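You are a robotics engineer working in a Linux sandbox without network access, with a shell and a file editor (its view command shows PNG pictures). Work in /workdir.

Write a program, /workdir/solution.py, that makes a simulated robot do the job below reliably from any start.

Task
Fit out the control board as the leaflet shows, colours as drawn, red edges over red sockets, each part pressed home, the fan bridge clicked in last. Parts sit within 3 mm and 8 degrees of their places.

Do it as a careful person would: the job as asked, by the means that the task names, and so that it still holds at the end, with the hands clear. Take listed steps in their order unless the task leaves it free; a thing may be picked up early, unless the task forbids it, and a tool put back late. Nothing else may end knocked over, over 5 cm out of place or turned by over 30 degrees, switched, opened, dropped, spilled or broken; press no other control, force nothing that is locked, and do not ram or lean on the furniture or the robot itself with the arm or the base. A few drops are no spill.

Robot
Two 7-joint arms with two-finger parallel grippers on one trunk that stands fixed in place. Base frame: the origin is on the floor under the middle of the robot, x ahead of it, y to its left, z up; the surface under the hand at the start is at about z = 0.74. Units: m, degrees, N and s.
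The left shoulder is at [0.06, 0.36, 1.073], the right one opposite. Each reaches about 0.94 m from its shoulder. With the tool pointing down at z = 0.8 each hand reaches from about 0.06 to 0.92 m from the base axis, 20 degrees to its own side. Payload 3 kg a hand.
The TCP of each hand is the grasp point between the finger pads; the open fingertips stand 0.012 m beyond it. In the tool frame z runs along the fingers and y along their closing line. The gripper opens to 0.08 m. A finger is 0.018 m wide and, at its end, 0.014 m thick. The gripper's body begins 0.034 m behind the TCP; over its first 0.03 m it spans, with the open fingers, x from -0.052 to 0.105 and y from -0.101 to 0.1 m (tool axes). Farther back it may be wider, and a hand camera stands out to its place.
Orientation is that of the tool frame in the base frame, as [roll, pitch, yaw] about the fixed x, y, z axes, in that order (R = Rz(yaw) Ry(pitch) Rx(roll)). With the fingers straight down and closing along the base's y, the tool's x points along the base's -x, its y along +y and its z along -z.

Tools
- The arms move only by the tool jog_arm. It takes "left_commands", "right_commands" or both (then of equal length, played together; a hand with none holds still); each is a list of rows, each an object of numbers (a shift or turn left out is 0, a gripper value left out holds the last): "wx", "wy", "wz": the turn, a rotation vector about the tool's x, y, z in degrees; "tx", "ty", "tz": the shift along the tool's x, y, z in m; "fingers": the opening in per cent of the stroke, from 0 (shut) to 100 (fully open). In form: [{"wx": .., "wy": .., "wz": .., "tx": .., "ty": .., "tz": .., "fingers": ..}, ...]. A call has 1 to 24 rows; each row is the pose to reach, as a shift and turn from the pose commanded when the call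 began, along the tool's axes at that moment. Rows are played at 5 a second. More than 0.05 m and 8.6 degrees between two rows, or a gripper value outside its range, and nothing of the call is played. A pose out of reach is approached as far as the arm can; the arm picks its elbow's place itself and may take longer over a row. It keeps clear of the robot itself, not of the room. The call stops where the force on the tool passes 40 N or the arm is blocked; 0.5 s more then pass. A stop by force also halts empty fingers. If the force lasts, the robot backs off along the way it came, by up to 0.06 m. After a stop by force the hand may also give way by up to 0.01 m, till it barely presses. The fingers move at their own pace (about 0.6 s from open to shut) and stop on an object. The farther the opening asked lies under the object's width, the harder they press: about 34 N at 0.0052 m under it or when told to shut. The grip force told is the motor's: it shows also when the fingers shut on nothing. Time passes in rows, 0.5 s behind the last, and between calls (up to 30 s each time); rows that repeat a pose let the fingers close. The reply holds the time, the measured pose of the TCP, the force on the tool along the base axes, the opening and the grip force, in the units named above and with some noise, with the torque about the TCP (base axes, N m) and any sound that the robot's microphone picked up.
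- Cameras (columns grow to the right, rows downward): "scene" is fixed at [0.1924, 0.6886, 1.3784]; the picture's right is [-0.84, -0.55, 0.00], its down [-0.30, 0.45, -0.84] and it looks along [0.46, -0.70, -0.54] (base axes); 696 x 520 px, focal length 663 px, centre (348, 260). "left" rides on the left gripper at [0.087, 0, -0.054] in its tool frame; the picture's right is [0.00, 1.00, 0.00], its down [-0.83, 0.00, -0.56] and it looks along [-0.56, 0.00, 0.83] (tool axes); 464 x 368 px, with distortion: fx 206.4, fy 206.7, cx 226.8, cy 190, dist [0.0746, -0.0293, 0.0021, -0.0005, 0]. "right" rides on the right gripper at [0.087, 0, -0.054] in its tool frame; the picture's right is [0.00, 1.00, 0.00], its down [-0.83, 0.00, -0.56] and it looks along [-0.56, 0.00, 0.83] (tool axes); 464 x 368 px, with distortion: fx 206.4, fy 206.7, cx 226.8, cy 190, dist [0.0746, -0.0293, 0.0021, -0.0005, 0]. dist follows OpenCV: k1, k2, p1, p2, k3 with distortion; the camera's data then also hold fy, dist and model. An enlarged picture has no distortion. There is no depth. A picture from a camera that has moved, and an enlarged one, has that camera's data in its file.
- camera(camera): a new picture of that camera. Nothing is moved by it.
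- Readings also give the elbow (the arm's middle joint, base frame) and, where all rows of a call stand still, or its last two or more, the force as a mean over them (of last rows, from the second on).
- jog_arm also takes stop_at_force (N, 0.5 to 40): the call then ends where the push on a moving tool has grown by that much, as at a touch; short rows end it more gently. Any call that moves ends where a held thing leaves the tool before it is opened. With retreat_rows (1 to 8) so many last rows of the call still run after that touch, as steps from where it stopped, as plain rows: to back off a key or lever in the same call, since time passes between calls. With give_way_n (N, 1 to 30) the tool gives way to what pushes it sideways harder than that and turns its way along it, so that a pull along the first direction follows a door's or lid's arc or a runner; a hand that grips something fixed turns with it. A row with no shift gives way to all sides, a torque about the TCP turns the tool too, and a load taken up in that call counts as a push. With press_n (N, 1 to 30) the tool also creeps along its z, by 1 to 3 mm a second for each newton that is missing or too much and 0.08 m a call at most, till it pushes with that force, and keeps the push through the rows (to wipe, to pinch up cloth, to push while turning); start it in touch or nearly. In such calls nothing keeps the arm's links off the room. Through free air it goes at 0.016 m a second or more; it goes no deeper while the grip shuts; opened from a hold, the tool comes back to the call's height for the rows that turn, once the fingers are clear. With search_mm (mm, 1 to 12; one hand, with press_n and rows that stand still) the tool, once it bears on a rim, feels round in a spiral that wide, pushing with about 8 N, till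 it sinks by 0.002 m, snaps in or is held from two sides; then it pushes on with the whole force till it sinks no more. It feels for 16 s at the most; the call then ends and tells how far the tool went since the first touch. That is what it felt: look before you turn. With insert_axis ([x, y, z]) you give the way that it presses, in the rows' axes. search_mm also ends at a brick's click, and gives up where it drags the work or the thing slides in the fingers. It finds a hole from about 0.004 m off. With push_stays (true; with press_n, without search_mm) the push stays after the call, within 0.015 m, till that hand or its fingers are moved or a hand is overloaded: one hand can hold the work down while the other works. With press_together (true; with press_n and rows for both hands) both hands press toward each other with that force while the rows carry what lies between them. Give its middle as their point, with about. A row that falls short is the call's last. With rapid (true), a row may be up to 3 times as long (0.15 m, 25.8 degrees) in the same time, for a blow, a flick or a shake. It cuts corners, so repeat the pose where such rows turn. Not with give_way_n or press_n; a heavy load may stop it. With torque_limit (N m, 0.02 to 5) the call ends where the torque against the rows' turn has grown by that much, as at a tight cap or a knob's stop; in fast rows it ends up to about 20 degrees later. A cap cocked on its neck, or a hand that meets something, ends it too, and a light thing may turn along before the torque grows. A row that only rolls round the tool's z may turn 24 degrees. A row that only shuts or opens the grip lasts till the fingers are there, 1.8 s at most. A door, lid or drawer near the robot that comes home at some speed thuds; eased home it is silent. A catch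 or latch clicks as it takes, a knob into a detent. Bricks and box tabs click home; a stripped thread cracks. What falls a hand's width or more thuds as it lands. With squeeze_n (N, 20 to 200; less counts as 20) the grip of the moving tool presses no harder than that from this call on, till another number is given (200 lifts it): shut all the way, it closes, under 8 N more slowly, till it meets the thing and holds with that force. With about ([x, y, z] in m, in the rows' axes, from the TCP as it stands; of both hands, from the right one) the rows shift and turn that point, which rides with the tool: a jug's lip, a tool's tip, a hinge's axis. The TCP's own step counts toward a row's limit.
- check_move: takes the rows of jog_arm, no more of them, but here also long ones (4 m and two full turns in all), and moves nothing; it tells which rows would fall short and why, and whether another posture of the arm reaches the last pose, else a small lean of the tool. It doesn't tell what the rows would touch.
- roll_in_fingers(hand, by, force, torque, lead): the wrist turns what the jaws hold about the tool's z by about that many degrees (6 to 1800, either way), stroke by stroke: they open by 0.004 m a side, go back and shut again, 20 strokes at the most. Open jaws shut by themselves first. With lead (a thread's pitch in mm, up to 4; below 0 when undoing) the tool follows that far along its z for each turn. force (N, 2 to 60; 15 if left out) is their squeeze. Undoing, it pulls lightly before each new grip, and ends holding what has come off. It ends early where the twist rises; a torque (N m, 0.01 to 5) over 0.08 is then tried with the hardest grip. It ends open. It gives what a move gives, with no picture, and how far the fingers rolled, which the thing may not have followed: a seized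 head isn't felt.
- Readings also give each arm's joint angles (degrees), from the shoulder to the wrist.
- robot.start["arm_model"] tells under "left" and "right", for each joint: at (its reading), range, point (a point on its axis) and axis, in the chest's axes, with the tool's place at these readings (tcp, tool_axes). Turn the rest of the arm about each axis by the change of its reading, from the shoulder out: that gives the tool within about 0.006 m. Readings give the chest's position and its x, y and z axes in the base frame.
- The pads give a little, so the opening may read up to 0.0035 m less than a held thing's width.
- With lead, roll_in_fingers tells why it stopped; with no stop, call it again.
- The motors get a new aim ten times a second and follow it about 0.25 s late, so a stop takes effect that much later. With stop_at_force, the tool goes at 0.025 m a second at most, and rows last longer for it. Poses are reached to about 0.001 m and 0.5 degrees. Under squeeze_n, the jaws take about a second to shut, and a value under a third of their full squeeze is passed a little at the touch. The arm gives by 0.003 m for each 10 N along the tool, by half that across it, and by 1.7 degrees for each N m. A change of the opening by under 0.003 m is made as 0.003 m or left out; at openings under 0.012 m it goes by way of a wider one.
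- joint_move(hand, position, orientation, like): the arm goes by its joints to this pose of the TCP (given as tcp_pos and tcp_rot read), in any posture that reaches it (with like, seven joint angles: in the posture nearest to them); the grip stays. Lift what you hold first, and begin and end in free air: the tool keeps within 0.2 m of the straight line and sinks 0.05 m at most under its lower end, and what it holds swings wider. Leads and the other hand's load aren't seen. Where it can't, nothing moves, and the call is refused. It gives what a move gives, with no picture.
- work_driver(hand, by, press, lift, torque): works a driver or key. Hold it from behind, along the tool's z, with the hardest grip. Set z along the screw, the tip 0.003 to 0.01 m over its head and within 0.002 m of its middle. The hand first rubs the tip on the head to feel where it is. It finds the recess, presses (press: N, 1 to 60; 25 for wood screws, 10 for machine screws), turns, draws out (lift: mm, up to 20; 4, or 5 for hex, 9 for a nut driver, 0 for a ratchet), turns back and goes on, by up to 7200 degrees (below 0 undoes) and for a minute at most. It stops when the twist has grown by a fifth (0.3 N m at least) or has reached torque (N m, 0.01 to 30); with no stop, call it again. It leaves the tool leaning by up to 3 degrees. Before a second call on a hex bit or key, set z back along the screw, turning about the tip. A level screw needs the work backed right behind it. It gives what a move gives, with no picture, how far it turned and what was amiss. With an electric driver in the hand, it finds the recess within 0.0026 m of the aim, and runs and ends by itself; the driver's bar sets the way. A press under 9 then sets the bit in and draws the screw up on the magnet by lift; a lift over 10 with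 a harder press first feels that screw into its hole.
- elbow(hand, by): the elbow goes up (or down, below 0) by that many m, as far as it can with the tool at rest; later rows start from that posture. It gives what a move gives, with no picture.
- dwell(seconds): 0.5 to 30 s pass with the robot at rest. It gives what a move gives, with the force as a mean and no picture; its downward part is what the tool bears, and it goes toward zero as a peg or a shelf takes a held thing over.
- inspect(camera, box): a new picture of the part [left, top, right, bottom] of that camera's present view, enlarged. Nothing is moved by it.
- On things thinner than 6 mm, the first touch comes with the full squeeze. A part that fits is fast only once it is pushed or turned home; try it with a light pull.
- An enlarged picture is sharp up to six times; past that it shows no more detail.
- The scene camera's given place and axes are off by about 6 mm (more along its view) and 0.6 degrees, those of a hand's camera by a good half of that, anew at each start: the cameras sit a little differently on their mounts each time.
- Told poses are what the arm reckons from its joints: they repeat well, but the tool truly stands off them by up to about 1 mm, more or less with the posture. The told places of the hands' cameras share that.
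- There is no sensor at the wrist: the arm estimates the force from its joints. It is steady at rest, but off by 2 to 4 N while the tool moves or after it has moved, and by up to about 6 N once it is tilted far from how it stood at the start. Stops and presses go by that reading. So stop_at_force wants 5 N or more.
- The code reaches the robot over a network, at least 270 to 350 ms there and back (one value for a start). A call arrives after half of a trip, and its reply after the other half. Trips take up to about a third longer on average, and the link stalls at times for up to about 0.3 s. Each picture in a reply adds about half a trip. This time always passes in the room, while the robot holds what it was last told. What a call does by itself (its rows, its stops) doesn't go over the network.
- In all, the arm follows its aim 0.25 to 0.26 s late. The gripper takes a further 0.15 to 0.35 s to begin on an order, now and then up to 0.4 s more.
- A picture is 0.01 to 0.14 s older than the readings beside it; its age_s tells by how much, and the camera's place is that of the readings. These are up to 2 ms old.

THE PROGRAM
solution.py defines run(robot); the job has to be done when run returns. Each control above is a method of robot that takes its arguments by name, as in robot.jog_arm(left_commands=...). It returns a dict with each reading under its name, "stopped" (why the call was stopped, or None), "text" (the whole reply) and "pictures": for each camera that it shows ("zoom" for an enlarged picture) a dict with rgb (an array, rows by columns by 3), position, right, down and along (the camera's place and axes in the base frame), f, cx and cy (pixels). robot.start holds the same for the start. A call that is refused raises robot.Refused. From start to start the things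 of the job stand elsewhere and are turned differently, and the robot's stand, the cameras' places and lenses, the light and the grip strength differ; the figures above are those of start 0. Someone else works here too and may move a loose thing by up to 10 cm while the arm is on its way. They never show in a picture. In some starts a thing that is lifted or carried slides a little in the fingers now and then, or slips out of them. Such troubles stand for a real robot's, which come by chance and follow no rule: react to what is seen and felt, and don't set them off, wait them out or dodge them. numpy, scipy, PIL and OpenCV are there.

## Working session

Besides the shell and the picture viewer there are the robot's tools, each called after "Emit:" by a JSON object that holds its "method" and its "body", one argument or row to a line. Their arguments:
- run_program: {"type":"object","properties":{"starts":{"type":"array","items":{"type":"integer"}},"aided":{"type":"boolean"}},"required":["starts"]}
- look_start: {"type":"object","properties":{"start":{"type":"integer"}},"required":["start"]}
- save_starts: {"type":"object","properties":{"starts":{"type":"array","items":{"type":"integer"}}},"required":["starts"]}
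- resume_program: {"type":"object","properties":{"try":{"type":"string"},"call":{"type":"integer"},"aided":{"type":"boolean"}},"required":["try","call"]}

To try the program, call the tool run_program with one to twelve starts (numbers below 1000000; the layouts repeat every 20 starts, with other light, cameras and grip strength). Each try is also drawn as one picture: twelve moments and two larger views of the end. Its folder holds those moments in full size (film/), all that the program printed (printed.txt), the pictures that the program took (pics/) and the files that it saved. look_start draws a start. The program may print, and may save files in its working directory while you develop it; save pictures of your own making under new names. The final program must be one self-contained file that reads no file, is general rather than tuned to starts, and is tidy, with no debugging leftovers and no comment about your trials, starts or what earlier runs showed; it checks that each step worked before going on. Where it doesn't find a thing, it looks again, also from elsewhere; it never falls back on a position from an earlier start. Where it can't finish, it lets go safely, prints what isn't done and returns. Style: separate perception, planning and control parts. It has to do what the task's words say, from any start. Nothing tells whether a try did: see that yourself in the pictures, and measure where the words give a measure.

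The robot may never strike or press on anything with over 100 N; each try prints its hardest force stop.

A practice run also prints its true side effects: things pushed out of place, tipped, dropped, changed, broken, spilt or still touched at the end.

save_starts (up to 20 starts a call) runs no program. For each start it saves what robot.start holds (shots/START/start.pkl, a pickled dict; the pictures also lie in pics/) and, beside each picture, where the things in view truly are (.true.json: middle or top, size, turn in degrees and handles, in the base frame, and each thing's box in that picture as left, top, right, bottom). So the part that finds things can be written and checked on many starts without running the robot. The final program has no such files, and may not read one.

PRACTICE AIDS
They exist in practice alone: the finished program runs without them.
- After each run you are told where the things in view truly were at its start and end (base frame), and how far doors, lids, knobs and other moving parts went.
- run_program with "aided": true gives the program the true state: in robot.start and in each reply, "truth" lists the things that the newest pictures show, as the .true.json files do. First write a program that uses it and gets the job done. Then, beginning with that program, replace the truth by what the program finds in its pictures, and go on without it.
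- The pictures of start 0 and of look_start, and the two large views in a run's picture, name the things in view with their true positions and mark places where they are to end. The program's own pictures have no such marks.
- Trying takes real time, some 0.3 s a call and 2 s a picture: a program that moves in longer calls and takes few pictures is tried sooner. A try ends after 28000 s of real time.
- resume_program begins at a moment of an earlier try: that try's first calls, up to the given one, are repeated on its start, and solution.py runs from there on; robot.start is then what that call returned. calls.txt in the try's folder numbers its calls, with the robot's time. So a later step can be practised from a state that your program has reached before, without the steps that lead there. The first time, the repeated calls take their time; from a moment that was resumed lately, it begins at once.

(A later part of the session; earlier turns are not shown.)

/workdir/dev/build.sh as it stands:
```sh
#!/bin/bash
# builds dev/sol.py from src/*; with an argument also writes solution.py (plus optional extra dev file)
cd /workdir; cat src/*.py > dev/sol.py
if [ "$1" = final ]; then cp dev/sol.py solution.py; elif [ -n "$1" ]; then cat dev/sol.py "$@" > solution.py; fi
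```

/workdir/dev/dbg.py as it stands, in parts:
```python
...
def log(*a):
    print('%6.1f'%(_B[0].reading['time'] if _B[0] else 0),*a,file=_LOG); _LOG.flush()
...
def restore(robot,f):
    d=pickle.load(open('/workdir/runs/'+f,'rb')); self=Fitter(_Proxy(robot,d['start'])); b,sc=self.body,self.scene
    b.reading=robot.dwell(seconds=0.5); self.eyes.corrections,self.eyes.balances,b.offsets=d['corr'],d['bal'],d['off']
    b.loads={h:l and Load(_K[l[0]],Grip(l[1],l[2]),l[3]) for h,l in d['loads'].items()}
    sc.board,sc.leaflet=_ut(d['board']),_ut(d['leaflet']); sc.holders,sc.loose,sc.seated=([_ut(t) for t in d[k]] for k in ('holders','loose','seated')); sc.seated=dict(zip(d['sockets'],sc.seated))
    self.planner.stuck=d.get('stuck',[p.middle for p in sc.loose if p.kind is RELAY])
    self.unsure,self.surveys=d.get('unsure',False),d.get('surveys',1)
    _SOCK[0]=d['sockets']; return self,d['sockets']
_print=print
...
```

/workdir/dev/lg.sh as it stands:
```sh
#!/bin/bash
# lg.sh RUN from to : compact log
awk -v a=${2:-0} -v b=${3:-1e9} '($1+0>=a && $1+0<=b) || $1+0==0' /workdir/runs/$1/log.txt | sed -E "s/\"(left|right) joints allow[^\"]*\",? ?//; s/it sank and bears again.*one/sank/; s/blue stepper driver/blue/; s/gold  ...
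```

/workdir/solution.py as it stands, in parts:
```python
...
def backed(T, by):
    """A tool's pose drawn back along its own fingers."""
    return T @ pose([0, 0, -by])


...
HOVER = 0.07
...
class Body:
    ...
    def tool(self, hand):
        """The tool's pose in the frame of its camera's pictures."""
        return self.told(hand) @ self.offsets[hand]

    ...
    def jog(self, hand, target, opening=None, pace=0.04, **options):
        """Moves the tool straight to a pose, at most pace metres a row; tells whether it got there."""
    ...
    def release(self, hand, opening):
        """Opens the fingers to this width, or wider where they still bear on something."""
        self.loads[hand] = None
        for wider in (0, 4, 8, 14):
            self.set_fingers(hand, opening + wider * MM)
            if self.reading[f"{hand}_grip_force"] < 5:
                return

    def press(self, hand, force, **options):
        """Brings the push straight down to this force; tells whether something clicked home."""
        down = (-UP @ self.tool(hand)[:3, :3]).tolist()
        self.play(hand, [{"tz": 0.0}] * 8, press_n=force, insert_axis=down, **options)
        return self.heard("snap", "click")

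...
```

```bash
cd /workdir; grep -n "heard\|pop" runs/039_start317/log.txt | cut -c1-250; sed -n '/PICK fan bridge/,$p' runs/039_start317/log.txt | cut -c1-200 | head -60; grep -h -o "heard[^']*" runs/03[3-9]*/log.txt | sort | uniq -c | sort -rn | head -20
```

```text
233:1183.8    play right {} ['heard: pop'] [0.7, 0.7, -1.2]
1128.8 PICK fan bridge right w41.9 lean0 own0 m1.25 at [ 0.   0.  30.5] close [0. 1. 0.]
1138.3   conf OK o104 s0.90 c0.93 [ 0.4 -0.1  0.5] [-0.1  0.3 -0. ] T err [ 0.3 -0.7  0.6] tilt 0/0
1143.8    shut right 0.0408
1143.8   closed right 0.0408 37.6 [0.8, 0.6, 0.9]
1146.9   hand OK o105 s0.88 c0.94 [0.4 0.3 0.6] [-0.3 -0.6 -0.3] T err [-0.3 -1.4  1.1] tilt 0/0
1146.9 SEAT right 11
1153.3   hand OK o106 s0.86 c0.97 [-0.3  0.2  0.3] [-0.   0.1  0. ] T err [-0.6 -1.3  1.6] tilt 0/0
1153.3   board o107_board [0.1 0.4 0.1] [ 0. -0. -0.] s0.72
1174.7   press NOCLICK 25 ['search_mm'] [-0.8  0.5  0.1] [-0.7 -0.1  2.5] 0.0413
1177.2   press CLICK 30 [] [-1.2 -0.  -1.2] [-0.6 -0.2  2.7] 0.0413
1179.7   press NOCLICK 3 [] [-1.2  0.1 -1.1] [-0.6 -0.2  2.8] 0.0413
1183.8    play right {} ['heard: pop'] [0.7, 0.7, -1.2]
1183.8    jog short right [-2.   6.8  3.7] [-0.2  0.5 -1.5]
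1183.8   conf OK o108 s0.87 c0.96 [-0.9  0.1  0.9] [-0.5  0.9  0.1] T err [-0.1 -1.6  1.8] tilt 0/1
1183.8 PRINT The blue stepper driver has come out again.
1183.8 PRINT The blue stepper driver has come out again.
1183.8 PRINT The blue stepper driver has come out again.
1183.8 PRINT The gold stepper driver has come out again.
1191.1   conf OK o109 s0.89 c0.87 [0.6 0.1 1.2] [-0.2 -0.3 -0.2] T err [-0.2 -1.3  1.3] tilt 1/0
1193.4   conf OK o110 s0.96 c0.99 [-0.2  0.9  2.1] [ 0.3 -0.1  0.1] T err [-1.1 -1.2  1.9] tilt 0/0
1195.4   conf OK o111 s0.89 c0.97 [-0.3 -0.2  0.9] [-0.6  0.   0.3] T err [-0.8 -0.7  0.9] tilt 1/1
1197.3   conf OK o112 s0.88 c0.93 [0.2 0.6 1.1] [ 1.4 -0.4  0.5] T err [-0.1 -1.1  1. ] tilt 5/1
1200.0   conf OK o113 s0.84 c0.97 [ 0.  -0.3  0.9] [ 0.5 -0.   0.4] T err [-0.7 -0.9  0.9] tilt 0/1
1203.0   conf OK o114 s0.91 c0.97 [0.6 0.4 1.3] [-1.7 -0.3  0.4] T err [-0.8 -1.3  1.3] tilt 0/2
1205.0   conf OK o115 s0.81 c0.95 [ 0.2 -1.4  0.9] [-4.7 -0.  -0.1] T err [-0.9 -1.2  1.5] tilt 1/5
1205.0 PRINT The fan bridge has come out again.
1205.0 SURVEY 1
1237.6   identify o116_id fan bridge [ 2. 43. 39.] T err [ 2.7 -2.6 -2.6] tilt 0/10
1260.8 surveyed; missing ['blue stepper driver', 'blue stepper driver', 'blue stepper driver', 'gold stepper driver'] holders 2 leaflet [ 15. 166.   0.]
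1260.8 PRINT Trouble: no blue stepper driver is within reach.
1260.8 SURVEY 2
1300.5 surveyed; missing ['blue stepper driver', 'blue stepper driver', 'blue stepper driver', 'gold stepper driver'] holders 2 leaflet [ 18. 166.   0.]
1300.5 PRINT Trouble: no blue stepper driver is within reach.
1300.5 SURVEY 3
1339.4 surveyed; missing ['blue stepper driver', 'blue stepper driver', 'blue stepper driver', 'gold stepper driver'] holders 2 leaflet [ 13. 166.   0.]
1339.4 PRINT Trouble: no blue stepper driver is within reach.
1339.4 SURVEY 4
1389.3 surveyed; missing ['blue stepper driver', 'blue stepper driver', 'blue stepper driver', 'gold stepper driver'] holders 2 leaflet [ 17. 165.   0.]
1389.3 PRINT Trouble: no blue stepper driver is within reach.
1389.3 SURVEY 5
1430.3 surveyed; missing ['blue stepper driver', 'blue stepper driver', 'blue stepper driver', 'gold stepper driver'] holders 2 leaflet [ 15. 167.   0.]
1430.3 PRINT Trouble: no blue stepper driver is within reach.
1430.3 SURVEY 6
1479.8 surveyed; missing ['blue stepper driver', 'blue stepper driver', 'blue stepper driver', 'gold stepper driver'] holders 2 leaflet [ 13. 166.   0.]
1479.8 PRINT Trouble: no blue stepper driver is within reach.
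1479.8 SURVEY 7
1523.7 surveyed; missing ['blue stepper driver', 'blue stepper driver', 'blue stepper driver', 'gold stepper driver'] holders 2 leaflet [ 18. 166.   0.]
1523.7 PRINT Trouble: no blue stepper driver is within reach.
1523.7 SURVEY 8
1565.7 surveyed; missing ['blue stepper driver', 'blue stepper driver', 'blue stepper driver', 'gold stepper driver'] holders 2 leaflet [ 13. 166.   0.]
1565.7 PRINT Trouble: no blue stepper driver is within reach.
1565.7 SURVEY 9
1619.5 surveyed; missing ['blue stepper driver', 'blue stepper driver', 'blue stepper driver', 'gold stepper driver'] holders 2 leaflet [ 17. 165.   0.]
1619.5 PRINT Trouble: no blue stepper driver is within reach.
1619.5 SURVEY 10
1662.9 surveyed; missing ['blue stepper driver', 'blue stepper driver', 'blue stepper driver', 'gold stepper driver'] holders 2 leaflet [ 15. 166.   0.]
1662.9 PRINT Trouble: no blue stepper driver is within reach.
1662.9 SURVEY 11
1706.2 surveyed; missing ['blue stepper driver', 'blue stepper driver', 'blue stepper driver', 'gold stepper driver'] holders 2 leaflet [ 15. 166.   0.]
1706.2 PRINT Trouble: no blue stepper driver is within reach.
      3 heard: thud
      2 heard: pop
      1 heard: thud, thud
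```

```bash
cd /workdir; grep -n "pop" runs/*/log.txt | cut -c1-220; for f in $(grep -l "heard: pop" runs/*/log.txt | grep -v 039); do grep -B12 -A8 "heard: pop" $f | cut -c1-190; done; awk '$2>1150 && $2<1190' runs/039_start317/calls.txt; grep -h "jog short" runs/03[3-9]*/log.txt | wc -l
```

```text
runs/014_start4/log.txt:44: 312.0    play left {} |  | ['heard: pop']
runs/014_start4/log.txt:54: 331.8    play left {} |  | ['heard: pop']
runs/014_start4/log.txt:64: 349.1    play left {} |  | ['heard: pop']
runs/014_start4/log.txt:74: 370.5    play left {} |  | ['heard: pop']
runs/014_start4/log.txt:82: 384.6    play left {} |  | ['heard: pop']
runs/014_start4/log.txt:92: 398.7    play left {} |  | ['heard: pop']
runs/017_start10/log.txt:43: 382.8    play right {} ['heard: pop'] [-0.2, -0.9, -1.6]
runs/020_start31/log.txt:138: 882.8    play left {} ['heard: pop'] [-0.1, 2.0, 0.8]
runs/020_start31/log.txt:157:1002.7    play left {} ['heard: pop'] [1.5, 0.4, -0.2]
runs/035_start108/log.txt:101: 768.4    play right {} ['heard: pop'] [-0.9, -0.7, -0.4]
runs/039_start317/log.txt:233:1183.8    play right {} ['heard: pop'] [0.7, 0.7, -1.2]
 285.7 probe 0.0 2.0 [0.1 2.5 5.9] [ 0.   0.1 -0. ] [-0.1, -0.1, 2.3] [0.09, 0.16, -0.04]
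 287.9    al [ 0.   2.6 12. ] [-0.1  0.1 -0. ] [-0.3, -1.5, -0.2] [0.1, 0.02, -0.22]
 289.6 probe 0.0 3.0 [-0.2  2.9  5.9] [ 0.  0. -0.] [-1.4, -0.1, 3.9] [-0.01, -0.03, -0.09]
 292.4    al [-0.4  4.1 12.3] [ 0.1 -0.3 -0. ] [-0.6, -0.2, -0.4] [0.0, 0.08, -0.06]
 294.0 probe 0.0 4.0 [0.4 4.7 5.9] [ 0.2 -0.3  0.1] [-1.5, 1.0, 4.6] [0.03, 0.09, -0.07]
 296.2   confirm blue stepper driver OK o010_conf s0.68 c0.84 [ 0.1 -0.1  0.1] [-0.1 -0.3  0.6]
 298.1 start [-0.   0.3 10. ] [0.3 0.1 0.2] [0.8, 0.1, 0.4] [-0.04, 0.05, 0.0]
 308.3    play left {'press_n': 25, 'insert_axis': [0.0002392055710867619, 0.012707016419840785, 0.9999192339929955], 'search_mm': 3} |  | ['heard: snap']
 308.3 search 0.0 0.0 [ 0.3  0.3 -0.3] [ 1.5 -0.2  1. ] [0.4, 0.1, 0.4] [-0.03, 0.04, -0.21]
 308.3 time: 308.3 ['the left tool went since the first touch: [-0.0007, 0.0001, -0.0051]', 'heard: snap', 'stopped in row 8 (left hand): it sank and bears again, or is held from two sides; 
 309.5    pull [ 0.2  0.3 -0.3] [ 1.5 -0.2  1. ] [2.6, -1.5, -7.9] [-0.11, 0.0, -0.19]
 310.8    pull [0.1 0.2 1.7] [ 1.5 -0.2  1. ] [0.8, -0.2, -10.3] [-0.17, 0.09, -0.23]
 312.0    play left {} |  | ['heard: pop']
 312.0    pull [0.5 0.7 8.4] [ 1.5 -0.1  1. ] [0.1, -0.1, -1.1] [0.04, -0.01, -0.15]
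 313.2    pull [ 0.7  0.2 11.5] [ 1.5 -0.1  1. ] [0.1, -0.5, -1.1] [0.15, 0.04, -0.21]
 314.2   confirm blue stepper driver OK o011_conf s0.71 c0.85 [-0.1 -0.2  0.1] [-0.5  0.3 -0.4]
 316.1 start [ 1.6  0.1 10.5] [ 0.5 -0.2 -0.4] [1.0, -0.8, 0.1] [0.05, 0.12, 0.03]
 328.2    play left {'press_n': 25, 'insert_axis': [-0.009892481335291853, 0.003043139289333528, 0.9999464376210715], 'search_mm': 3} |  | ['heard: snap']
 328.2 search 1.2 0.0 [ 0.1  0.5 -0.7] [ 0.4 -1.2  0.5] [1.6, -1.2, 0.3] [0.06, 0.13, -0.1]
 328.2 time: 328.2 ['the left tool went since the first touch: [-0.0001, 0.0006, -0.0053]', 'heard: snap', 'stopped in row 8 (left hand): it sank and bears again, or is held from two sides; 
 329.4    pull [ 0.1  0.5 -0.7] [ 0.4 -1.2  0.5] [2.3, -1.8, -5.2] [0.01, 0.13, -0.12]
 330.6    pull [0.1 0.2 1.5] [ 0.3 -1.2  0.5] [1.1, -1.2, -8.6] [-0.09, 0.15, -0.16]
 331.8    play left {} |  | ['heard: pop']
 331.8    pull [0.3 0.9 7.9] [ 0.4 -1.2  0.5] [1.4, 0.7, 0.3] [-0.16, 0.21, -0.09]
 333.1    pull [ 0.4  0.8 11. ] [ 0.3 -1.2  0.5] [2.1, 0.0, -0.4] [-0.01, 0.26, 0.01]
 334.1   confirm blue stepper driver OK o012_conf s0.71 c0.82 [-0.1  0.1  0.3] [0.2 0.3 0.2]
 335.9 start [-1.3 -0.1 11. ] [0.1 0.  0.2] [1.4, 0.8, -0.3] [-0.08, 0.23, -0.07]
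 345.5    play left {'press_n': 25, 'insert_axis': [-0.0005679339910036141, 0.0011005037461713468, 0.9999992331683198], 'search_mm': 3} |  | ['heard: snap']
 345.5 search -1.2 0.0 [-0.4  0.  -0.1] [0.9 1.3 0.5] [1.9, -0.8, -0.9] [-0.1, 0.24, 0.03]
 345.5 time: 345.5 ['the left tool went since the first touch: [-0.0004, -0.0004, -0.0053]', 'heard: snap', 'stopped in row 8 (left hand): it sank and bears again, or is held from two sides;
 346.7    pull [-0.4  0.  -0.1] [0.9 1.3 0.5] [2.1, -0.5, -5.6] [-0.09, 0.2, 0.03]
 347.9    pull [-0.4 -0.3  1.9] [0.9 1.3 0.5] [0.6, -0.5, -7.2] [0.01, 0.21, 0.04]
 349.1    play left {} |  | ['heard: pop']
 349.1    pull [-0.1  0.3  8.6] [0.9 1.4 0.5] [0.8, 0.6, -0.1] [0.05, 0.24, -0.19]
 350.3    pull [-0.6  0.3 10.7] [0.9 1.4 0.5] [1.1, 0.8, 0.6] [-0.08, 0.15, -0.07]
 351.3   confirm blue stepper driver OK o013_conf s0.65 c0.80 [0.1 0.2 0.4] [ 0.3 -0.3 -0.6]
 353.2 start [ 0.   1.5 10. ] [ 0.1 -0.2  0. ] [0.9, 0.3, 0.7] [0.03, 0.04, 0.0]
 366.8    play left {'press_n': 25, 'insert_axis': [0.005807215242472498, 0.0033564315192259847, 0.9999775050536396], 'search_mm': 3} |  | ['heard: snap']
 366.8 search 0.0 1.5 [-0.1  0.1 -0. ] [ 1.4  1.4 -0.6] [0.1, 1.4, -0.4] [-0.33, 0.07, 0.03]
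 366.8 time: 366.8 ['the left tool went since the first touch: [-0.0019, -0.0005, -0.0055]', 'heard: snap', 'stopped in row 8 (left hand): it sank and bears again, or is held from two sides;
 368.0    pull [-0.1  0.1 -0. ] [ 1.4  1.4 -0.6] [1.2, 0.1, -5.9] [-0.32, 0.04, 0.01]
 369.2    pull [0.  0.1 2. ] [ 1.4  1.4 -0.6] [-0.1, -0.4, -10.1] [-0.18, 0.02, -0.03]
 370.5    play left {} |  | ['heard: pop']
 370.5    pull [0.2 1.3 9.1] [ 1.5  1.5 -0.6] [-2.2, 1.0, -1.1] [-0.13, -0.15, -0.16]
 371.5   confirm blue stepper driver OK o014_conf s0.71 c0.83 [ 0.1 -0.4  0.1] [-0.7 -0.6  0.5]
 373.4 start [-0.1 -1.7  9.3] [-0.1 -0.1  0.3] [0.7, -0.2, -0.2] [-0.05, 0.21, -0.03]
 382.1    play left {'press_n': 25, 'insert_axis': [-0.00404320005070808, 0.015638627779552793, 0.9998695344140034], 'search_mm': 3} |  | ['heard: snap']
 382.1 search 0.0 -1.5 [-0.2  0.4 -0.1] [-0.1  0.5  0.6] [0.5, -1.8, 0.0] [0.04, 0.06, -0.07]
 382.1 time: 382.1 ['the left tool went since the first touch: [0.0014, -0.0002, -0.0047]', 'heard: snap', 'stopped in row 8 (left hand): it sank and bears again, or is held from two sides; 
 383.3    pull [-0.3  0.4  0. ] [-0.1  0.5  0.6] [2.3, -2.9, -7.1] [0.08, 0.06, -0.08]
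 384.6    play left {} |  | ['heard: pop']
 384.6    pull [-0.1  1.3  6.5] [0.  0.6 0.6] [0.2, -0.1, 0.9] [0.23, 0.1, -0.2]
 385.8    pull [-0.2  0.8  7.9] [-0.1  0.6  0.6] [0.6, -1.3, 0.3] [0.2, 0.23, -0.17]
 387.1    pull [-0.1  0.9 11.9] [-0.1  0.6  0.6] [0.1, -1.0, 1.0] [0.18, 0.27, -0.21]
 388.1   confirm blue stepper driver OK o015_conf s0.76 c0.84 [-0.1  0.1  0.2] [ 0.3  0.5 -0.5]
 389.7 start [0.4 1.  9.6] [0.1 0.  0.1] [0.2, 0.1, -0.1] [0.02, 0.09, -0.03]
 396.1    play left {'press_n': 25, 'insert_axis': [-0.0023556824484153396, 0.009142335737833655, 0.999955433233005], 'search_mm': 3} |  | ['heard: snap']
 396.1 search 1.0 1.5 [ 0.1  0.5 -0.2] [ 0.6 -0.2 -0.1] [1.8, 0.5, -0.1] [-0.06, 0.17, -0.12]
 396.1 time: 396.1 ['the left tool went since the first touch: [-0.0015, 0.0001, -0.0053]', 'heard: snap', 'stopped in row 8 (left hand): it sank and bears again, or is held from two sides; 
 397.4    pull [ 0.1  0.5 -0.2] [ 0.6 -0.2 -0.1] [2.5, -0.2, -5.2] [-0.1, 0.16, -0.09]
 398.7    play left {} |  | ['heard: pop']
 398.7    pull [0.3 1.6 7.1] [ 0.7 -0.2 -0. ] [3.2, 2.2, 0.9] [-0.07, 0.34, -0.15]
 399.9    pull [-0.   0.8  8.4] [ 0.5 -0.2 -0. ] [3.0, 0.9, -0.5] [-0.11, 0.32, -0.15]
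 401.2    pull [-0.   0.9 11.4] [ 0.5 -0.2 -0. ] [2.2, -1.3, 0.3] [0.14, 0.31, -0.13]
 401.2 END real 92
 323.3    shut left 0.0224
 323.3   closed left 0.0224 34.9 [0.8, -1.5, -1.2]
 326.1   hand OK o025 s0.93 c0.79 [0.5 0.3 0.1] [-0.2  0.2  0.1] T err [ 0.9  0.5 -0.2] tilt 106/106
 326.1 PASS left top w12.8 tip6.4 close[1. 0. 0.] m1.00 z0.86
 342.3   conf OK o026 s0.59 c0.78 [ 1.4 -3.  -0. ] [-0.1  1.8  0.5] T err [ 2.   1.6 -1.1] tilt 58/57
 348.2    shut right 0.0112
 348.2   closed right 0.0112 34.7 [1.0, 0.3, -0.1]
 356.4   hand OK o027 s0.61 c0.75 [-0.   0.6  1.2] [1.2 0.7 0.9] T err [ 1.9  0.8 -0.5] tilt 57/57
 356.4 SEAT right 0
 366.4   hand OK o028 s0.62 c0.83 [-0.1  0.1  0.2] [-0.5  0.2 -0.6] T err [ 1.3 -0.2 -0.3] tilt 1/1
 366.4   board o029_board [ 0.3 -0.3 -0.9] [0.1 0.1 0. ] s0.67
 379.1   press CLICK 25 ['search_mm'] [ 0.4 -0.5 -0.1] [ 0.6  0.4 -0.1] 0.0112
 382.8    play right {} ['heard: pop'] [-0.2, -0.9, -1.6]
 382.8   conf FAIL o030 s0.17 c0.15 [0. 0. 0.] [0. 0. 0.] T err [37.1 57.1  3.3] tilt 106/0
 392.4   conf FAIL o031 s0.10 c0.13 [0. 0. 0.] [0. 0. 0.] T err [37.1 57.1  3.3] tilt 106/0
 395.9   conf FAIL o032 s0.07 c0.03 [0. 0. 0.] [0. 0. 0.] T err [37.1 57.1  3.3] tilt 106/0
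 401.7   conf FAIL o033 s0.20 c0.20 [0. 0. 0.] [0. 0. 0.] T err [37.1 57.1  3.3] tilt 106/0
 401.7 PRINT the blue stepper driver clicked, but does not show in its place; trying again
 401.7 SURVEY 1
 439.4   identify o034_id firmware stick [ 290. -135.   26.] T err [1.3 0.1 0.4] tilt 0/0
 461.0   identify o035_id blue stepper driver [ 9.  4. 27.] T err [ 1.2  0.  -0.4] tilt 106/107
 769.1 PRINT Trouble: the relay clicked, but does not show in its place.
 769.1 SURVEY 1
 822.5   identify o068_id None None None
 829.3   identify o069_id None None None
 842.9   identify o070_id None None None
 857.0   identify o071_id None None None
 869.1   identify o072_id relay [-64.  -2.  36.] T err [2.2 0.4 0.5] tilt 4/3
 869.1 surveyed; missing [] holders 2 leaflet [ 37. 142.   0.]
 869.1 PICK relay left w15.9 lean3 own0 m1.23 at [-0.   0.  24.4] close [ 0. -1.  0.]
 875.7   conf OK o073 s0.79 c0.84 [ 1.6 -0.2  0.8] [-0.2 -0.4 -0. ] T err [2.3 2.  1.3] tilt 4/4
 881.4    shut left 0.015
 881.4   closed left 0.015 34.7 [0.3, 1.5, 1.5]
 882.8    play left {} ['heard: pop'] [-0.1, 2.0, 0.8]
 884.0   hand OK o074 s0.80 c0.75 [-0.8  0.  -0.7] [-0.8  0.4  0. ] T err [2.6 1.9 0.5] tilt 4/4
 884.0 SEAT left 5
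 890.5   hand OK o075 s0.82 c0.81 [-0.   0.  -0.1] [ 0.  -0.1 -0. ] T err [2.8 1.8 1.1] tilt 0/0
 890.5   board o076_board [-2.8  0.6  0.3] [-0.  0.  0.] s0.73
 905.3   press CLICK 25 ['search_mm'] [ 4.  -1.1  1. ] [ 0.   1.9 -0.1] 0.015
 908.8   conf OK o077 s0.96 c0.82 [ 1.7 -0.1  2.3] [ 0.2  2.  -0.3] T err [2.3 2.2 2.4] tilt 2/2
 916.1   conf OK o078 s0.95 c0.94 [-0.7  1.8  2.4] [ 0.2  2.4 -0.3] T err [ 0.4 -0.1  2.5] tilt 2/2
 919.0   conf OK o079 s0.93 c0.90 [-1.9  0.4  1.8] [ 0.1  2.7 -0.2] T err [ 1.8 -1.3  1.9] tilt 2/3
 924.2   conf OK o080 s0.92 c0.87 [1.2 1.2 2.2] [ 0.5  2.  -0.2] T err [1.  1.7 2.3] tilt 2/2
 924.2 PRINT Trouble: the relay clicked, but does not show in its place.
 924.2 SURVEY 2
 967.8   identify o081_id None None None
 983.9   identify o082_id relay [-65.  -1.  35.] T err [2.7 0.4 0.2] tilt 2/2
 983.9 surveyed; missing [] holders 2 leaflet [ 37. 142.   0.]
 983.9 PICK relay left w15.9 lean2 own0 m-0.33 at [-0.   0.  24.4] close [0. 1. 0.]
 995.4   conf OK o083 s0.81 c0.86 [-1.5 -0.4  1.5] [-0.2  0.2 -0.1] T err [2.4 2.  1.7] tilt 2/2
1001.2    shut left 0.0152
1001.2   closed left 0.0152 35.4 [0.8, 1.9, 1.2]
1002.7    play left {} ['heard: pop'] [1.5, 0.4, -0.2]
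1003.9   hand OK o084 s0.82 c0.80 [ 0.6 -0.2 -0.5] [1.4 0.4 0.2] T err [2.1 1.1 0.2] tilt 2/2
1003.9 SEAT left 5
1009.5   hand OK o085 s0.87 c0.81 [ 0.1 -0.  -0.2] [-0.   0.3 -0.1] T err [1.9 1.7 0.5] tilt 0/0
1009.5   board o086_board [-3.1  0.5  0.3] [-0.  0. -0.] s0.74
1019.9   press CLICK 25 ['search_mm'] [-3.9  1.   0.7] [ 0.1  0.1 -0.1] 0.015
1023.4   conf OK o087 s0.96 c0.84 [-1.4  0.4  2.3] [-0.1 -0.2 -0.2] T err [2.4 2.8 2.4] tilt 0/0
1030.5   conf OK o088 s0.96 c0.95 [ 0.8 -1.5  2.3] [-0.1 -0.4 -0.1] T err [0.6 0.7 2.4] tilt 0/0
1033.5   conf OK o089 s0.91 c0.92 [ 2.2 -0.2  1.4] [-0.2 -0.7 -0.1] T err [ 1.9 -0.6  1.5] tilt 0/1
 637.1 PICK blue stepper driver right w25.8 lean22 own134 m-2.16 at [11.2  3.8 -2.2] close [-0.24  0.95  0.22]
 671.1   conf FAIL o041 s0.19 c0.63 [0. 0. 0.] [-0.  0. -0.] T err [-0.7 -2.5 -2.7] tilt 90/114
 674.0 PRINT Trouble: the blue stepper driver is no longer where it was.
 674.0 SURVEY 3
 721.9   identify o042_id None None None
 735.1   identify o043_id None None None
 746.6   identify o044_id blue stepper driver [-57.  17.  32.] T err [ 0.1 -1.2 -0.6] tilt 90/90
 746.6 surveyed; missing [] holders 2 leaflet [ 18. 123.   0.]
 746.6 PICK blue stepper driver right w23.0 lean15 own105 m-0.03 at [10.7  0.   6.5] close [ 0. -1.  0.]
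 761.3   conf OK o045 s0.90 c0.82 [ 1.2 -0.9 -0.1] [ 0.1  0.3 -0.5] T err [-0.5 -1.7  0.6] tilt 90/89
 766.6    shut right 0.0224
 766.6   closed right 0.0224 30.3 [-0.4, -0.5, -2.0]
 768.4    play right {} ['heard: pop'] [-0.9, -0.7, -0.4]
 769.6   hand OK o046 s0.91 c0.83 [-0.  -0.3  0. ] [ 0.4 -0.4 -0.6] T err [-1.  -0.7  0.4] tilt 90/90
 769.6 PASS right top w12.2 tip6.5 close[-1.  0.  0.] m1.00 z0.84
 777.3   hand OK o047 s0.89 c0.81 [-0.1  0.  -0.1] [-0.1 -0.   0. ] T err [-0.6 -1.1  0.8] tilt 54/53
 784.5   conf OK o048 s0.82 c0.85 [-0.6  1.1 -0.6] [ 0.6  0.3 -0.4] T err [ 1.3 -2.6 -0.2] tilt 54/53
 794.2    shut left 0.0112
 794.2   closed left 0.0112 29.8 [-1.7, 1.8, 3.7]
 803.3   hand OK o049 s0.93 c0.80 [-0.3  0.1  0.2] [-1.1  0.  -0.5] T err [ 0.7 -2.6 -0.3] tilt 53/52
 809.5 DROP blue stepper driver
545 1150.5 s joint_move
546 1151.9 s joint_move
547 1153.3 s jog_arm
548 1153.7 s camera
549 1155.1 s camera
550 1156.7 s jog_arm
551 1174.7 s jog_arm
552 1177.2 s jog_arm
553 1179.7 s jog_arm
554 1181.9 s jog_arm
555 1183.8 s jog_arm
556 1184.2 s camera
557 1187.4 s joint_move
558 1189.5 s joint_move
264
```

```bash
cd /workdir; dev/lg.sh 039_start300 1120 1200 260 | head -50; ls runs/039_start300/st_1*; grep -B6 -A6 "no free way" runs/033_start80/log.txt | cut -c1-200 | head -60
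```

```text
1120.4   rock True 4.0 [-0.2, 0.7, -1.4] [1.4, -0.7, 10.7] [708.1 124.9 768.6]
1122.8    jog short left [-2.2  1.7  7.8] [-0.2  0.4 -0.1]
1122.8 PRINT Trouble: no free way for the left hand.
1125.5   along o071 False
1127.4   hand OK o072 s0.77 c0.78 [ 1.1 -0.4 -0.2] [ 0.1 -2.3 -0.4] T err [-1.   1.1  0.6] tilt 1/2
1127.4 PUT right [358.  -6.  19.]
1127.4 PRINT Trouble: no free way for the left hand.
1127.4 PUT right [361. -60.  19.]
1127.4 PRINT Trouble: no free way for the left hand.
1127.4 PUT right [ 361. -117.   19.]
1127.4 PRINT Trouble: no free way for the left hand.
1127.4 PUT right [-339. -120.   19.]
1127.4 PRINT Trouble: no free way for the left hand.
1127.4 PUT right [169.  13.  19.]
1127.4 PRINT Trouble: no free way for the left hand.
1127.4 PUT right [-341. -123.   19.]
1127.4 PRINT Trouble: no free way for the left hand.
1127.4 PUT right [358. -63.  19.]
1127.4 PRINT Trouble: no free way for the left hand.
1127.4 PUT right [-378. -120.   19.]
1127.4 PRINT Trouble: no free way for the left hand.
1127.4 PUT right [-143. -120.   19.]
1127.4 PRINT Trouble: no free way for the left hand.
1127.4 PUT right [-202. -120.   19.]
1127.4 PRINT Trouble: no free way for the left hand.
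1127.4 PUT right [-205. -123.   19.]
1127.4 PRINT Trouble: no free way for the left hand.
1127.4 PUT right [-380. -123.   19.]
1127.4 PRINT Trouble: no free way for the left hand.
1127.4 PUT right [263.  67.  19.]
1127.4 PRINT Trouble: no free way for the left hand.
1127.4 PRINT Stopped: the relay could not be fitted
1127.4 PUT right [400.  67.  19.]
1127.4 PRINT Trouble: no free way for the left hand.
1127.4 PRINT Trouble: no free way for the left hand.
1160.6 PRINT Not fitted: relay, terminal plug, terminal plug, yellow fuse, red fuse, firmware stick, fan bridge
1160.6 END real 1566
runs/039_start300/st_1025.2.pkl
runs/039_start300/st_1127.4.pkl
1207.0    REFUSED it found no way there; nothing moved
1207.0    swing right False 59 [ 31.  77.   8.  27.   4.  72. -82.] None
1207.0    REFUSED it found no way there; nothing moved
1207.0    swing right False 58 [ 32.  77.   7.  28.   3.  71. -81.] None
1207.0    REFUSED it found no way there; nothing moved
1207.0    swing right False 58 [ 32.  77.   7.  28.   3.  71. -81.] None
1207.0 PRINT Trouble: no free way for the right hand.
1207.0 SEAT right 7
1207.0    REFUSED it found no way there; nothing moved
1207.0    swing right False 58 [ 32.  77.   7.  28.   3.  71. -81.] None
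1207.0    REFUSED it found no way there; nothing moved
1207.0    swing right False 58 [ 32.  77.   7.  28.   3.  71. -81.] None
1207.0    REFUSED it found no way there; nothing moved
1207.0    swing right False 58 [ 32.  77.   7.  28.   3.  71. -81.] None
1207.0 PRINT Trouble: no free way for the right hand.
1207.0 SEAT right 7
1207.0    REFUSED it found no way there; nothing moved
1207.0    swing right False 58 [ 32.  77.   7.  28.   3.  71. -81.] None
1207.0    REFUSED it found no way there; nothing moved
1207.0    swing right False 58 [ 32.  77.   7.  28.   3.  71. -81.] None
1207.0    REFUSED it found no way there; nothing moved
1207.0    swing right False 58 [ 32.  77.   7.  28.   3.  71. -81.] None
1207.0 PRINT Trouble: no free way for the right hand.
1207.0 SEAT right 7
1207.0    REFUSED it found no way there; nothing moved
1207.0    swing right False 58 [ 32.  77.   7.  28.   3.  71. -81.] None
1207.0    REFUSED it found no way there; nothing moved
1207.0    swing right False 58 [ 32.  77.   7.  28.   3.  71. -81.] None
1207.0    REFUSED it found no way there; nothing moved
1207.0    swing right False 58 [ 32.  77.   7.  28.   3.  71. -81.] None
1207.0 PRINT Trouble: no free way for the right hand.
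1207.0 PUT right [386.  -6.  20.]
1238.0   identify o088_id terminal plug [403.  -5.   8.] T err [ 1.1 -1.7  0.9] tilt 44/44
1238.0 PICK terminal plug right w15.6 lean29 own15 m0.35 at [ 0.  -2.4 18.1] close [-1.  0.  0.]
1244.4   conf OK o089 s0.92 c0.88 [ 0.  -0.4 -0.7] [-0.  -0.1  0. ] T err [ 1.  -1.9  0.2] tilt 44/44
1249.1    shut right 0.0147
1249.1   closed right 0.0147 32.6 [-1.0, 0.9, 1.1]
```

```bash
cd /workdir; ls runs/039_start317/st_11*; dev/build.sh dev/dbg.py; cat >> solution.py <<'EOF'
def _show(b,tag):
    r=b.reading; log(tag,r['right_tcp_pos'],r['right_tcp_rot'],r['right_contact_force'],r['right_ft_torque'],r['right_width'],r['right_grip_force'],[l for l in r['text'].split('\n') if l and not l.startswith(('left_','right_','chest','time','truth'))])
def _run(robot):
    _print(robot.start['text'][:1500])
    fitter,sockets=restore(robot,'039_start317/st_1146.9.pkl'); b=fitter.body; _SEAT[0]=11
    _show(b,'start')
    b.press('right',30); _show(b,'30')
    b.press('right',3); _show(b,'3')
    b.reading=robot.dwell(seconds=0.5); _show(b,'dwell')
    b.release('right',0.0469); _show(b,'released')
    b.reading=robot.dwell(seconds=0.5); _show(b,'dwell')
    b.jog('right',backed(b.tool('right'),HOVER),pace=0.015); _show(b,'back')
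EOF
```

```text
runs/039_start317/st_1105.5.pkl
runs/039_start317/st_1128.8.pkl
runs/039_start317/st_1146.9.pkl
```

Emit:
{"method": "resume_program", "body": {
  "try": "039_start317",
  "call": 551,
  "aided": true
}}

```text
start 317: the program ran to its end; ended at 1190 s after 7 calls; force stops 0; side effects: none; picture: runs/040_start317/film.png
truly, at the start (base frame, m): stepper driver middle [0.705, 0.118, 0.749], turned -112.0 degrees; terminal plug middle [0.744, -0.136, 0.747], turned 9.0 degrees; relay middle [0.573, 0.215, 0.752], turned 73.0 degrees; stepper driver middle [0.506, 0.255, 0.749], turned 170.0 degrees; terminal plug middle [0.806, 0.241, 0.747], turned -17.0 degrees; stepper driver middle [0.536, 0.038, 0.749], turned -105.0 degrees; blade fuse middle [0.544, -0.244, 0.756], turned -92.0 degrees; stepper driver middle [0.432, -0.072, 0.749], turned -146.0 degrees; firmware stick middle [0.54, -0.348, 0.766], turned -92.0 degrees; radio module middle [0.439, -0.233, 0.75], turned 123.0 degrees; blade fuse middle [0.598, -0.298, 0.756], turned -92.0 degrees; fan bridge middle [0.714, -0.276, 0.763], turned 102.0 degrees; parts holder middle [0.615, 0.185, 0.746], turned -90.0 degrees; parts holder middle [0.57, -0.297, 0.748], turned -92.0 degrees
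truly, at the end (base frame, m): stepper driver middle [0.675, -0.066, 0.771], turned -90.0 degrees; terminal plug middle [0.583, -0.012, 0.77], turned -90.0 degrees; relay middle [0.633, 0.012, 0.775], turned 90.0 degrees; stepper driver middle [0.675, -0.002, 0.771], turned -90.0 degrees; terminal plug middle [0.583, 0.026, 0.77], turned -90.0 degrees; stepper driver middle [0.675, -0.098, 0.771], turned -90.0 degrees; blade fuse middle [0.586, -0.092, 0.77], turned -90.0 degrees; stepper driver middle [0.675, -0.034, 0.771], turned -90.0 degrees; firmware stick middle [0.605, -0.131, 0.78], turned -90.0 degrees; radio module middle [0.631, -0.09, 0.769], turned -90.0 degrees; blade fuse middle [0.586, -0.053, 0.77], turned -90.0 degrees; fan bridge middle [0.675, -0.05, 0.782], turned 90.0 degrees; leaflet middle [0.895, -0.058, 0.873], turned -86.0 degrees; parts holder middle [0.615, 0.186, 0.746], turned -90.0 degrees; parts holder middle [0.57, -0.298, 0.748], turned -92.0 degrees; folded teal t-shirt middle [0.643, 0.638, 0.769], turned -89.0 degrees
time: 1174.7
left_tcp_pos: [0.3601, 0.4, 1.0302]
left_tcp_rot: [-179.9, 0.2, -179.8]
left_contact_force: [-0.4, -1.2, -2.1]
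left_mean force: [-0.48, -1.14, -1.84]
left_ft_torque: [-0.09, -0.05, 0.1]
left_width: 0.0203
left_grip_force: 0.1
left_joint angles: [-5.5, -44.0, -2.2, 164.0, -1.6, 59.8, -6.1]
left_elbow: [-0.1002, 0.3479, 1.358]
right_tcp_pos: [0.6747, -0.0509, 0.796]
right_tcp_rot: [-179.2, -0.1, -87.8]
right_contact_force: [12.8, 1.9, 4.2]
right_mean force: [1.22, 1.66, 6.96]
right_ft_torque: [-0.05, -0.3, -1.03]
right_width: 0.0413
right_grip_force: 37.7
right_joint angles: [19.0, 45.7, 8.8, 93.5, -10.3, 41.0, -59.3]
right_elbow: [0.324, -0.2558, 1.2349]
right joints allow a turn about the tool's z of: [210.0, -170.0]
the right tool went since the first touch: [-0.001, -0.0007, -0.0003]
chest position: [0.0003, -0.0, 1.0729]
chest axes: [[1.0, 0.0, -0.0002], [0.0, 1.0, 0.0], [0.0002, 0.0, 1.0]]
```

```bash
cd /workdir; cut -c1-420 runs/040_start317/log.txt; tail -n +24 runs/040_start317/printed.txt | head; grep -A5 "SEAT right 11\|SEAT left 11" runs/03[3-9]*/log.txt | grep "search_mm" | cut -c1-140
```

```text
1177.9 start [0.6746, -0.051, 0.7961] [-179.3, -0.1, -87.8] [12.5, 1.7, 4.2] [-0.04, -0.3, -1.06] 0.0413 37.6 []
1180.4   press CLICK 30 [] [-0.5  0.4 -1.7] [-0.7 -0.4  2.8] 0.0413
1180.4 30 [0.6749, -0.0513, 0.7946] [-179.3, 0.0, -87.5] [3.8, -3.1, 28.0] [-0.01, 0.08, -0.79] 0.0413 37.8 ["right joints allow a turn about the tool's z of: [210.0, -170.0]", 'heard: snap']
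1182.9   press NOCLICK 3 [] [-0.5  0.5 -1.6] [-0.7 -0.4  2.8] 0.0413
1182.9 3 [0.6748, -0.0513, 0.7947] [-179.3, 0.0, -87.5] [14.7, 3.1, 1.9] [0.05, -0.26, -0.8] 0.0413 38.6 ["right joints allow a turn about the tool's z of: [210.0, -170.0]"]
1184.3 dwell [0.6748, -0.0513, 0.7947] [-179.3, 0.0, -87.5] [14.7, 3.0, 2.0] [0.08, -0.24, -0.78] 0.0413 37.8 []
1186.7 released [0.675, -0.0513, 0.7948] [-179.5, 0.0, -87.4] [1.1, 0.2, -0.2] [-0.05, 0.12, 0.07] 0.047 0.0 ["right joints allow a turn about the tool's z of: [210.0, -170.0]"]
1188.0 dwell [0.675, -0.0513, 0.7947] [-179.5, 0.0, -87.4] [1.1, 0.2, -0.1] [-0.05, 0.11, 0.07] 0.047 0.1 []
1189.9    play right {} ['heard: pop'] [-0.4, 0.7, 0.4]
1189.9    jog short right [-2.2  6.6  3.7] [-0.1  0.4 -1.5]
1189.9 back [0.6677, -0.0495, 0.8609] [-179.6, -0.4, -85.9] [-0.4, 0.7, 0.4] [0.07, -0.03, 0.17] 0.047 0.1 ["right joints allow a turn about the tool's z of: [210.0, -170.0]", 'heard: pop']
1189.9 END real 450
runs/033_start64/log.txt-1138.9   press CLICK 25 ['search_mm'] [-0.1  0.6 -2.1] [ 0.2 -0.2 -0.1] 0.041
runs/033_start70/log.txt-1104.7   press CLICK 25 ['search_mm'] [-0.4 -0.2 -0.9] [0.  0.2 0.1] 0.0408
runs/033_start73/log.txt-1160.4   press NOCLICK 25 ['search_mm'] [ 1.9  0.4 -1.5] [-0.5 -0.1  0.2] 0.0408
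runs/033_start74/log.txt-1026.8   press CLICK 25 ['search_mm'] [ 0.3  0.2 -0.1] [-0.5 -0.2  0.2] 0.0407
runs/033_start76/log.txt-1085.1   press NOCLICK 25 ['search_mm'] [-0.1  0.8  0.1] [ 0.1  0.5 -0.3] 0.0406
runs/033_start77/log.txt-1229.6   press CLICK 25 ['search_mm'] [-0.2 -0.1 -0.6] [-0.2 -0.1  0.1] 0.0408
runs/033_start78/log.txt-1246.7   press CLICK 25 ['search_mm'] [-0.4 -0.6 -1.1] [-0.3  0.4  0.2] 0.0406
runs/033_start79/log.txt-1382.0   press NOCLICK 25 ['search_mm'] [0.1 0.5 0.3] [0.2 0.4 0.1] 0.0406
runs/033_start80/log.txt-1434.6   press CLICK 25 ['search_mm'] [0.5 0.1 0.1] [ 0.1 -0.2 -0. ] 0.0395
runs/033_start82/log.txt-1158.0   press CLICK 25 ['search_mm'] [-0.7 -1.3 -1. ] [-0.7 -0.1  0.5] 0.0409
runs/033_start89/log.txt-1235.1   press CLICK 25 ['search_mm'] [-0.  -0.5 -1.1] [-0.2 -0.2 -0.4] 0.041
runs/033_start91/log.txt-1386.7   press NOCLICK 25 ['search_mm'] [-0.7  0.4  0.1] [-0.1 -0.1  0. ] 0.0408
runs/035_start106/log.txt-2753.8   press CLICK 25 ['search_mm'] [-0.1  0.2 -0.3] [ 0.4 -0.4 -0.1] 0.0407
runs/035_start115/log.txt-2915.3   press NOCLICK 25 ['search_mm'] [-0.4 -0.4  0.8] [-0.3  0.2  0.2] 0.0394
runs/037_start120/log.txt-1691.7   press CLICK 25 ['search_mm'] [-0.5  0.2 -1.6] [-0.1  0.5 -0.3] 0.0408
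runs/037_start125/log.txt-1206.1   press CLICK 25 ['search_mm'] [ 0.7  0.4 -1. ] [-0.1  0.  -0.1] 0.0411
runs/037_start127/log.txt-1278.0   press CLICK 25 ['search_mm'] [-0.4  0.5 -1.2] [-0.1 -0.2 -0.4] 0.0407
runs/037_start132/log.txt-1436.8   press CLICK 25 ['search_mm'] [ 0.5  0.3 -0.9] [ 0.3 -0.1  0.1] 0.0408
runs/037_start133/log.txt-1415.1   press CLICK 25 ['search_mm'] [-0.2  0.2 -1.1] [-0.   0.1 -0. ] 0.0408
runs/037_start134/log.txt-1289.8   press CLICK 25 ['search_mm'] [ 0.3 -0.7 -1.1] [ 0.5 -0.3  0.4] 0.0394
runs/037_start135/log.txt-1459.9   press CLICK 25 ['search_mm'] [ 0.1  0.8 -1.4] [-0.2 -0.4  0. ] 0.0409
runs/037_start136/log.txt-1783.2   press NOCLICK 25 ['search_mm'] [ 0.3  0.9 -0.3] [0.3 0.1 0.5] 0.0409
runs/037_start137/log.txt-1543.4   press CLICK 25 ['search_mm'] [ 0.2  1.3 -1.3] [ 0.2  0.3 -0.1] 0.0409
runs/037_start138/log.txt-1690.9   press CLICK 25 ['search_mm'] [-0.1  0.4 -2.8] [0.4 0.4 0.1] 0.0408
runs/037_start139/log.txt-1255.4   press NOCLICK 25 ['search_mm'] [-0.7  0.  -0.4] [0.2 0.2 0.1] 0.0395
runs/038_start131/log.txt-1565.3   press CLICK 25 ['search_mm'] [ 0.4  1.  -1.4] [-0.1  0.3  0.1] 0.0409
runs/039_start303/log.txt-1165.0   press CLICK 25 ['search_mm'] [-1.3 -0.5 -1.8] [ 0.3  0.3 -0.1] 0.041
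runs/039_start305/log.txt-1093.6   press CLICK 25 ['search_mm'] [ 1.3 -1.  -2.1] [-0.9  0.4 -0.2] 0.0412
runs/039_start312/log.txt-1127.2   press CLICK 25 ['search_mm'] [-0.6  0.1 -1. ] [-0.  -0.2  0.2] 0.0408
runs/039_start313/log.txt-1246.6   press CLICK 25 ['search_mm'] [-0.7 -0.  -1.8] [-0.6 -0.2 -0. ] 0.0409
runs/039_start314/log.txt-1310.5   press CLICK 25 ['search_mm'] [0.7 0.3 1.4] [-0.8  0.1  0. ] 0.0409
runs/039_start315/log.txt-1282.1   press NOCLICK 25 ['search_mm'] [ 0.2 -0.6 -0.2] [-0.1 -0.   0.1] 0.0409
runs/039_start316/log.txt-1002.5   press CLICK 25 ['search_mm'] [ 0.7 -0.2 -0.8] [ 0.2  0.2 -0.2] 0.0409
runs/039_start317/log.txt-1174.7   press NOCLICK 25 ['search_mm'] [-0.8  0.5  0.1] [-0.7 -0.1  2.5] 0.0413
runs/039_start318/log.txt-1055.1   press NOCLICK 25 ['search_mm'] [ 0.2 -1.  -0.2] [-0.2 -0.4  0.3] 0.0408
runs/039_start319/log.txt-1326.6   press CLICK 25 ['search_mm'] [ 0.5  0.1 -1.9] [ 0.2 -1.   0.1] 0.0409
runs/039_start320/log.txt-1339.0   press CLICK 25 ['search_mm'] [ 0.6  0.1 -1.1] [-0.3 -0.   0.1] 0.0409
```

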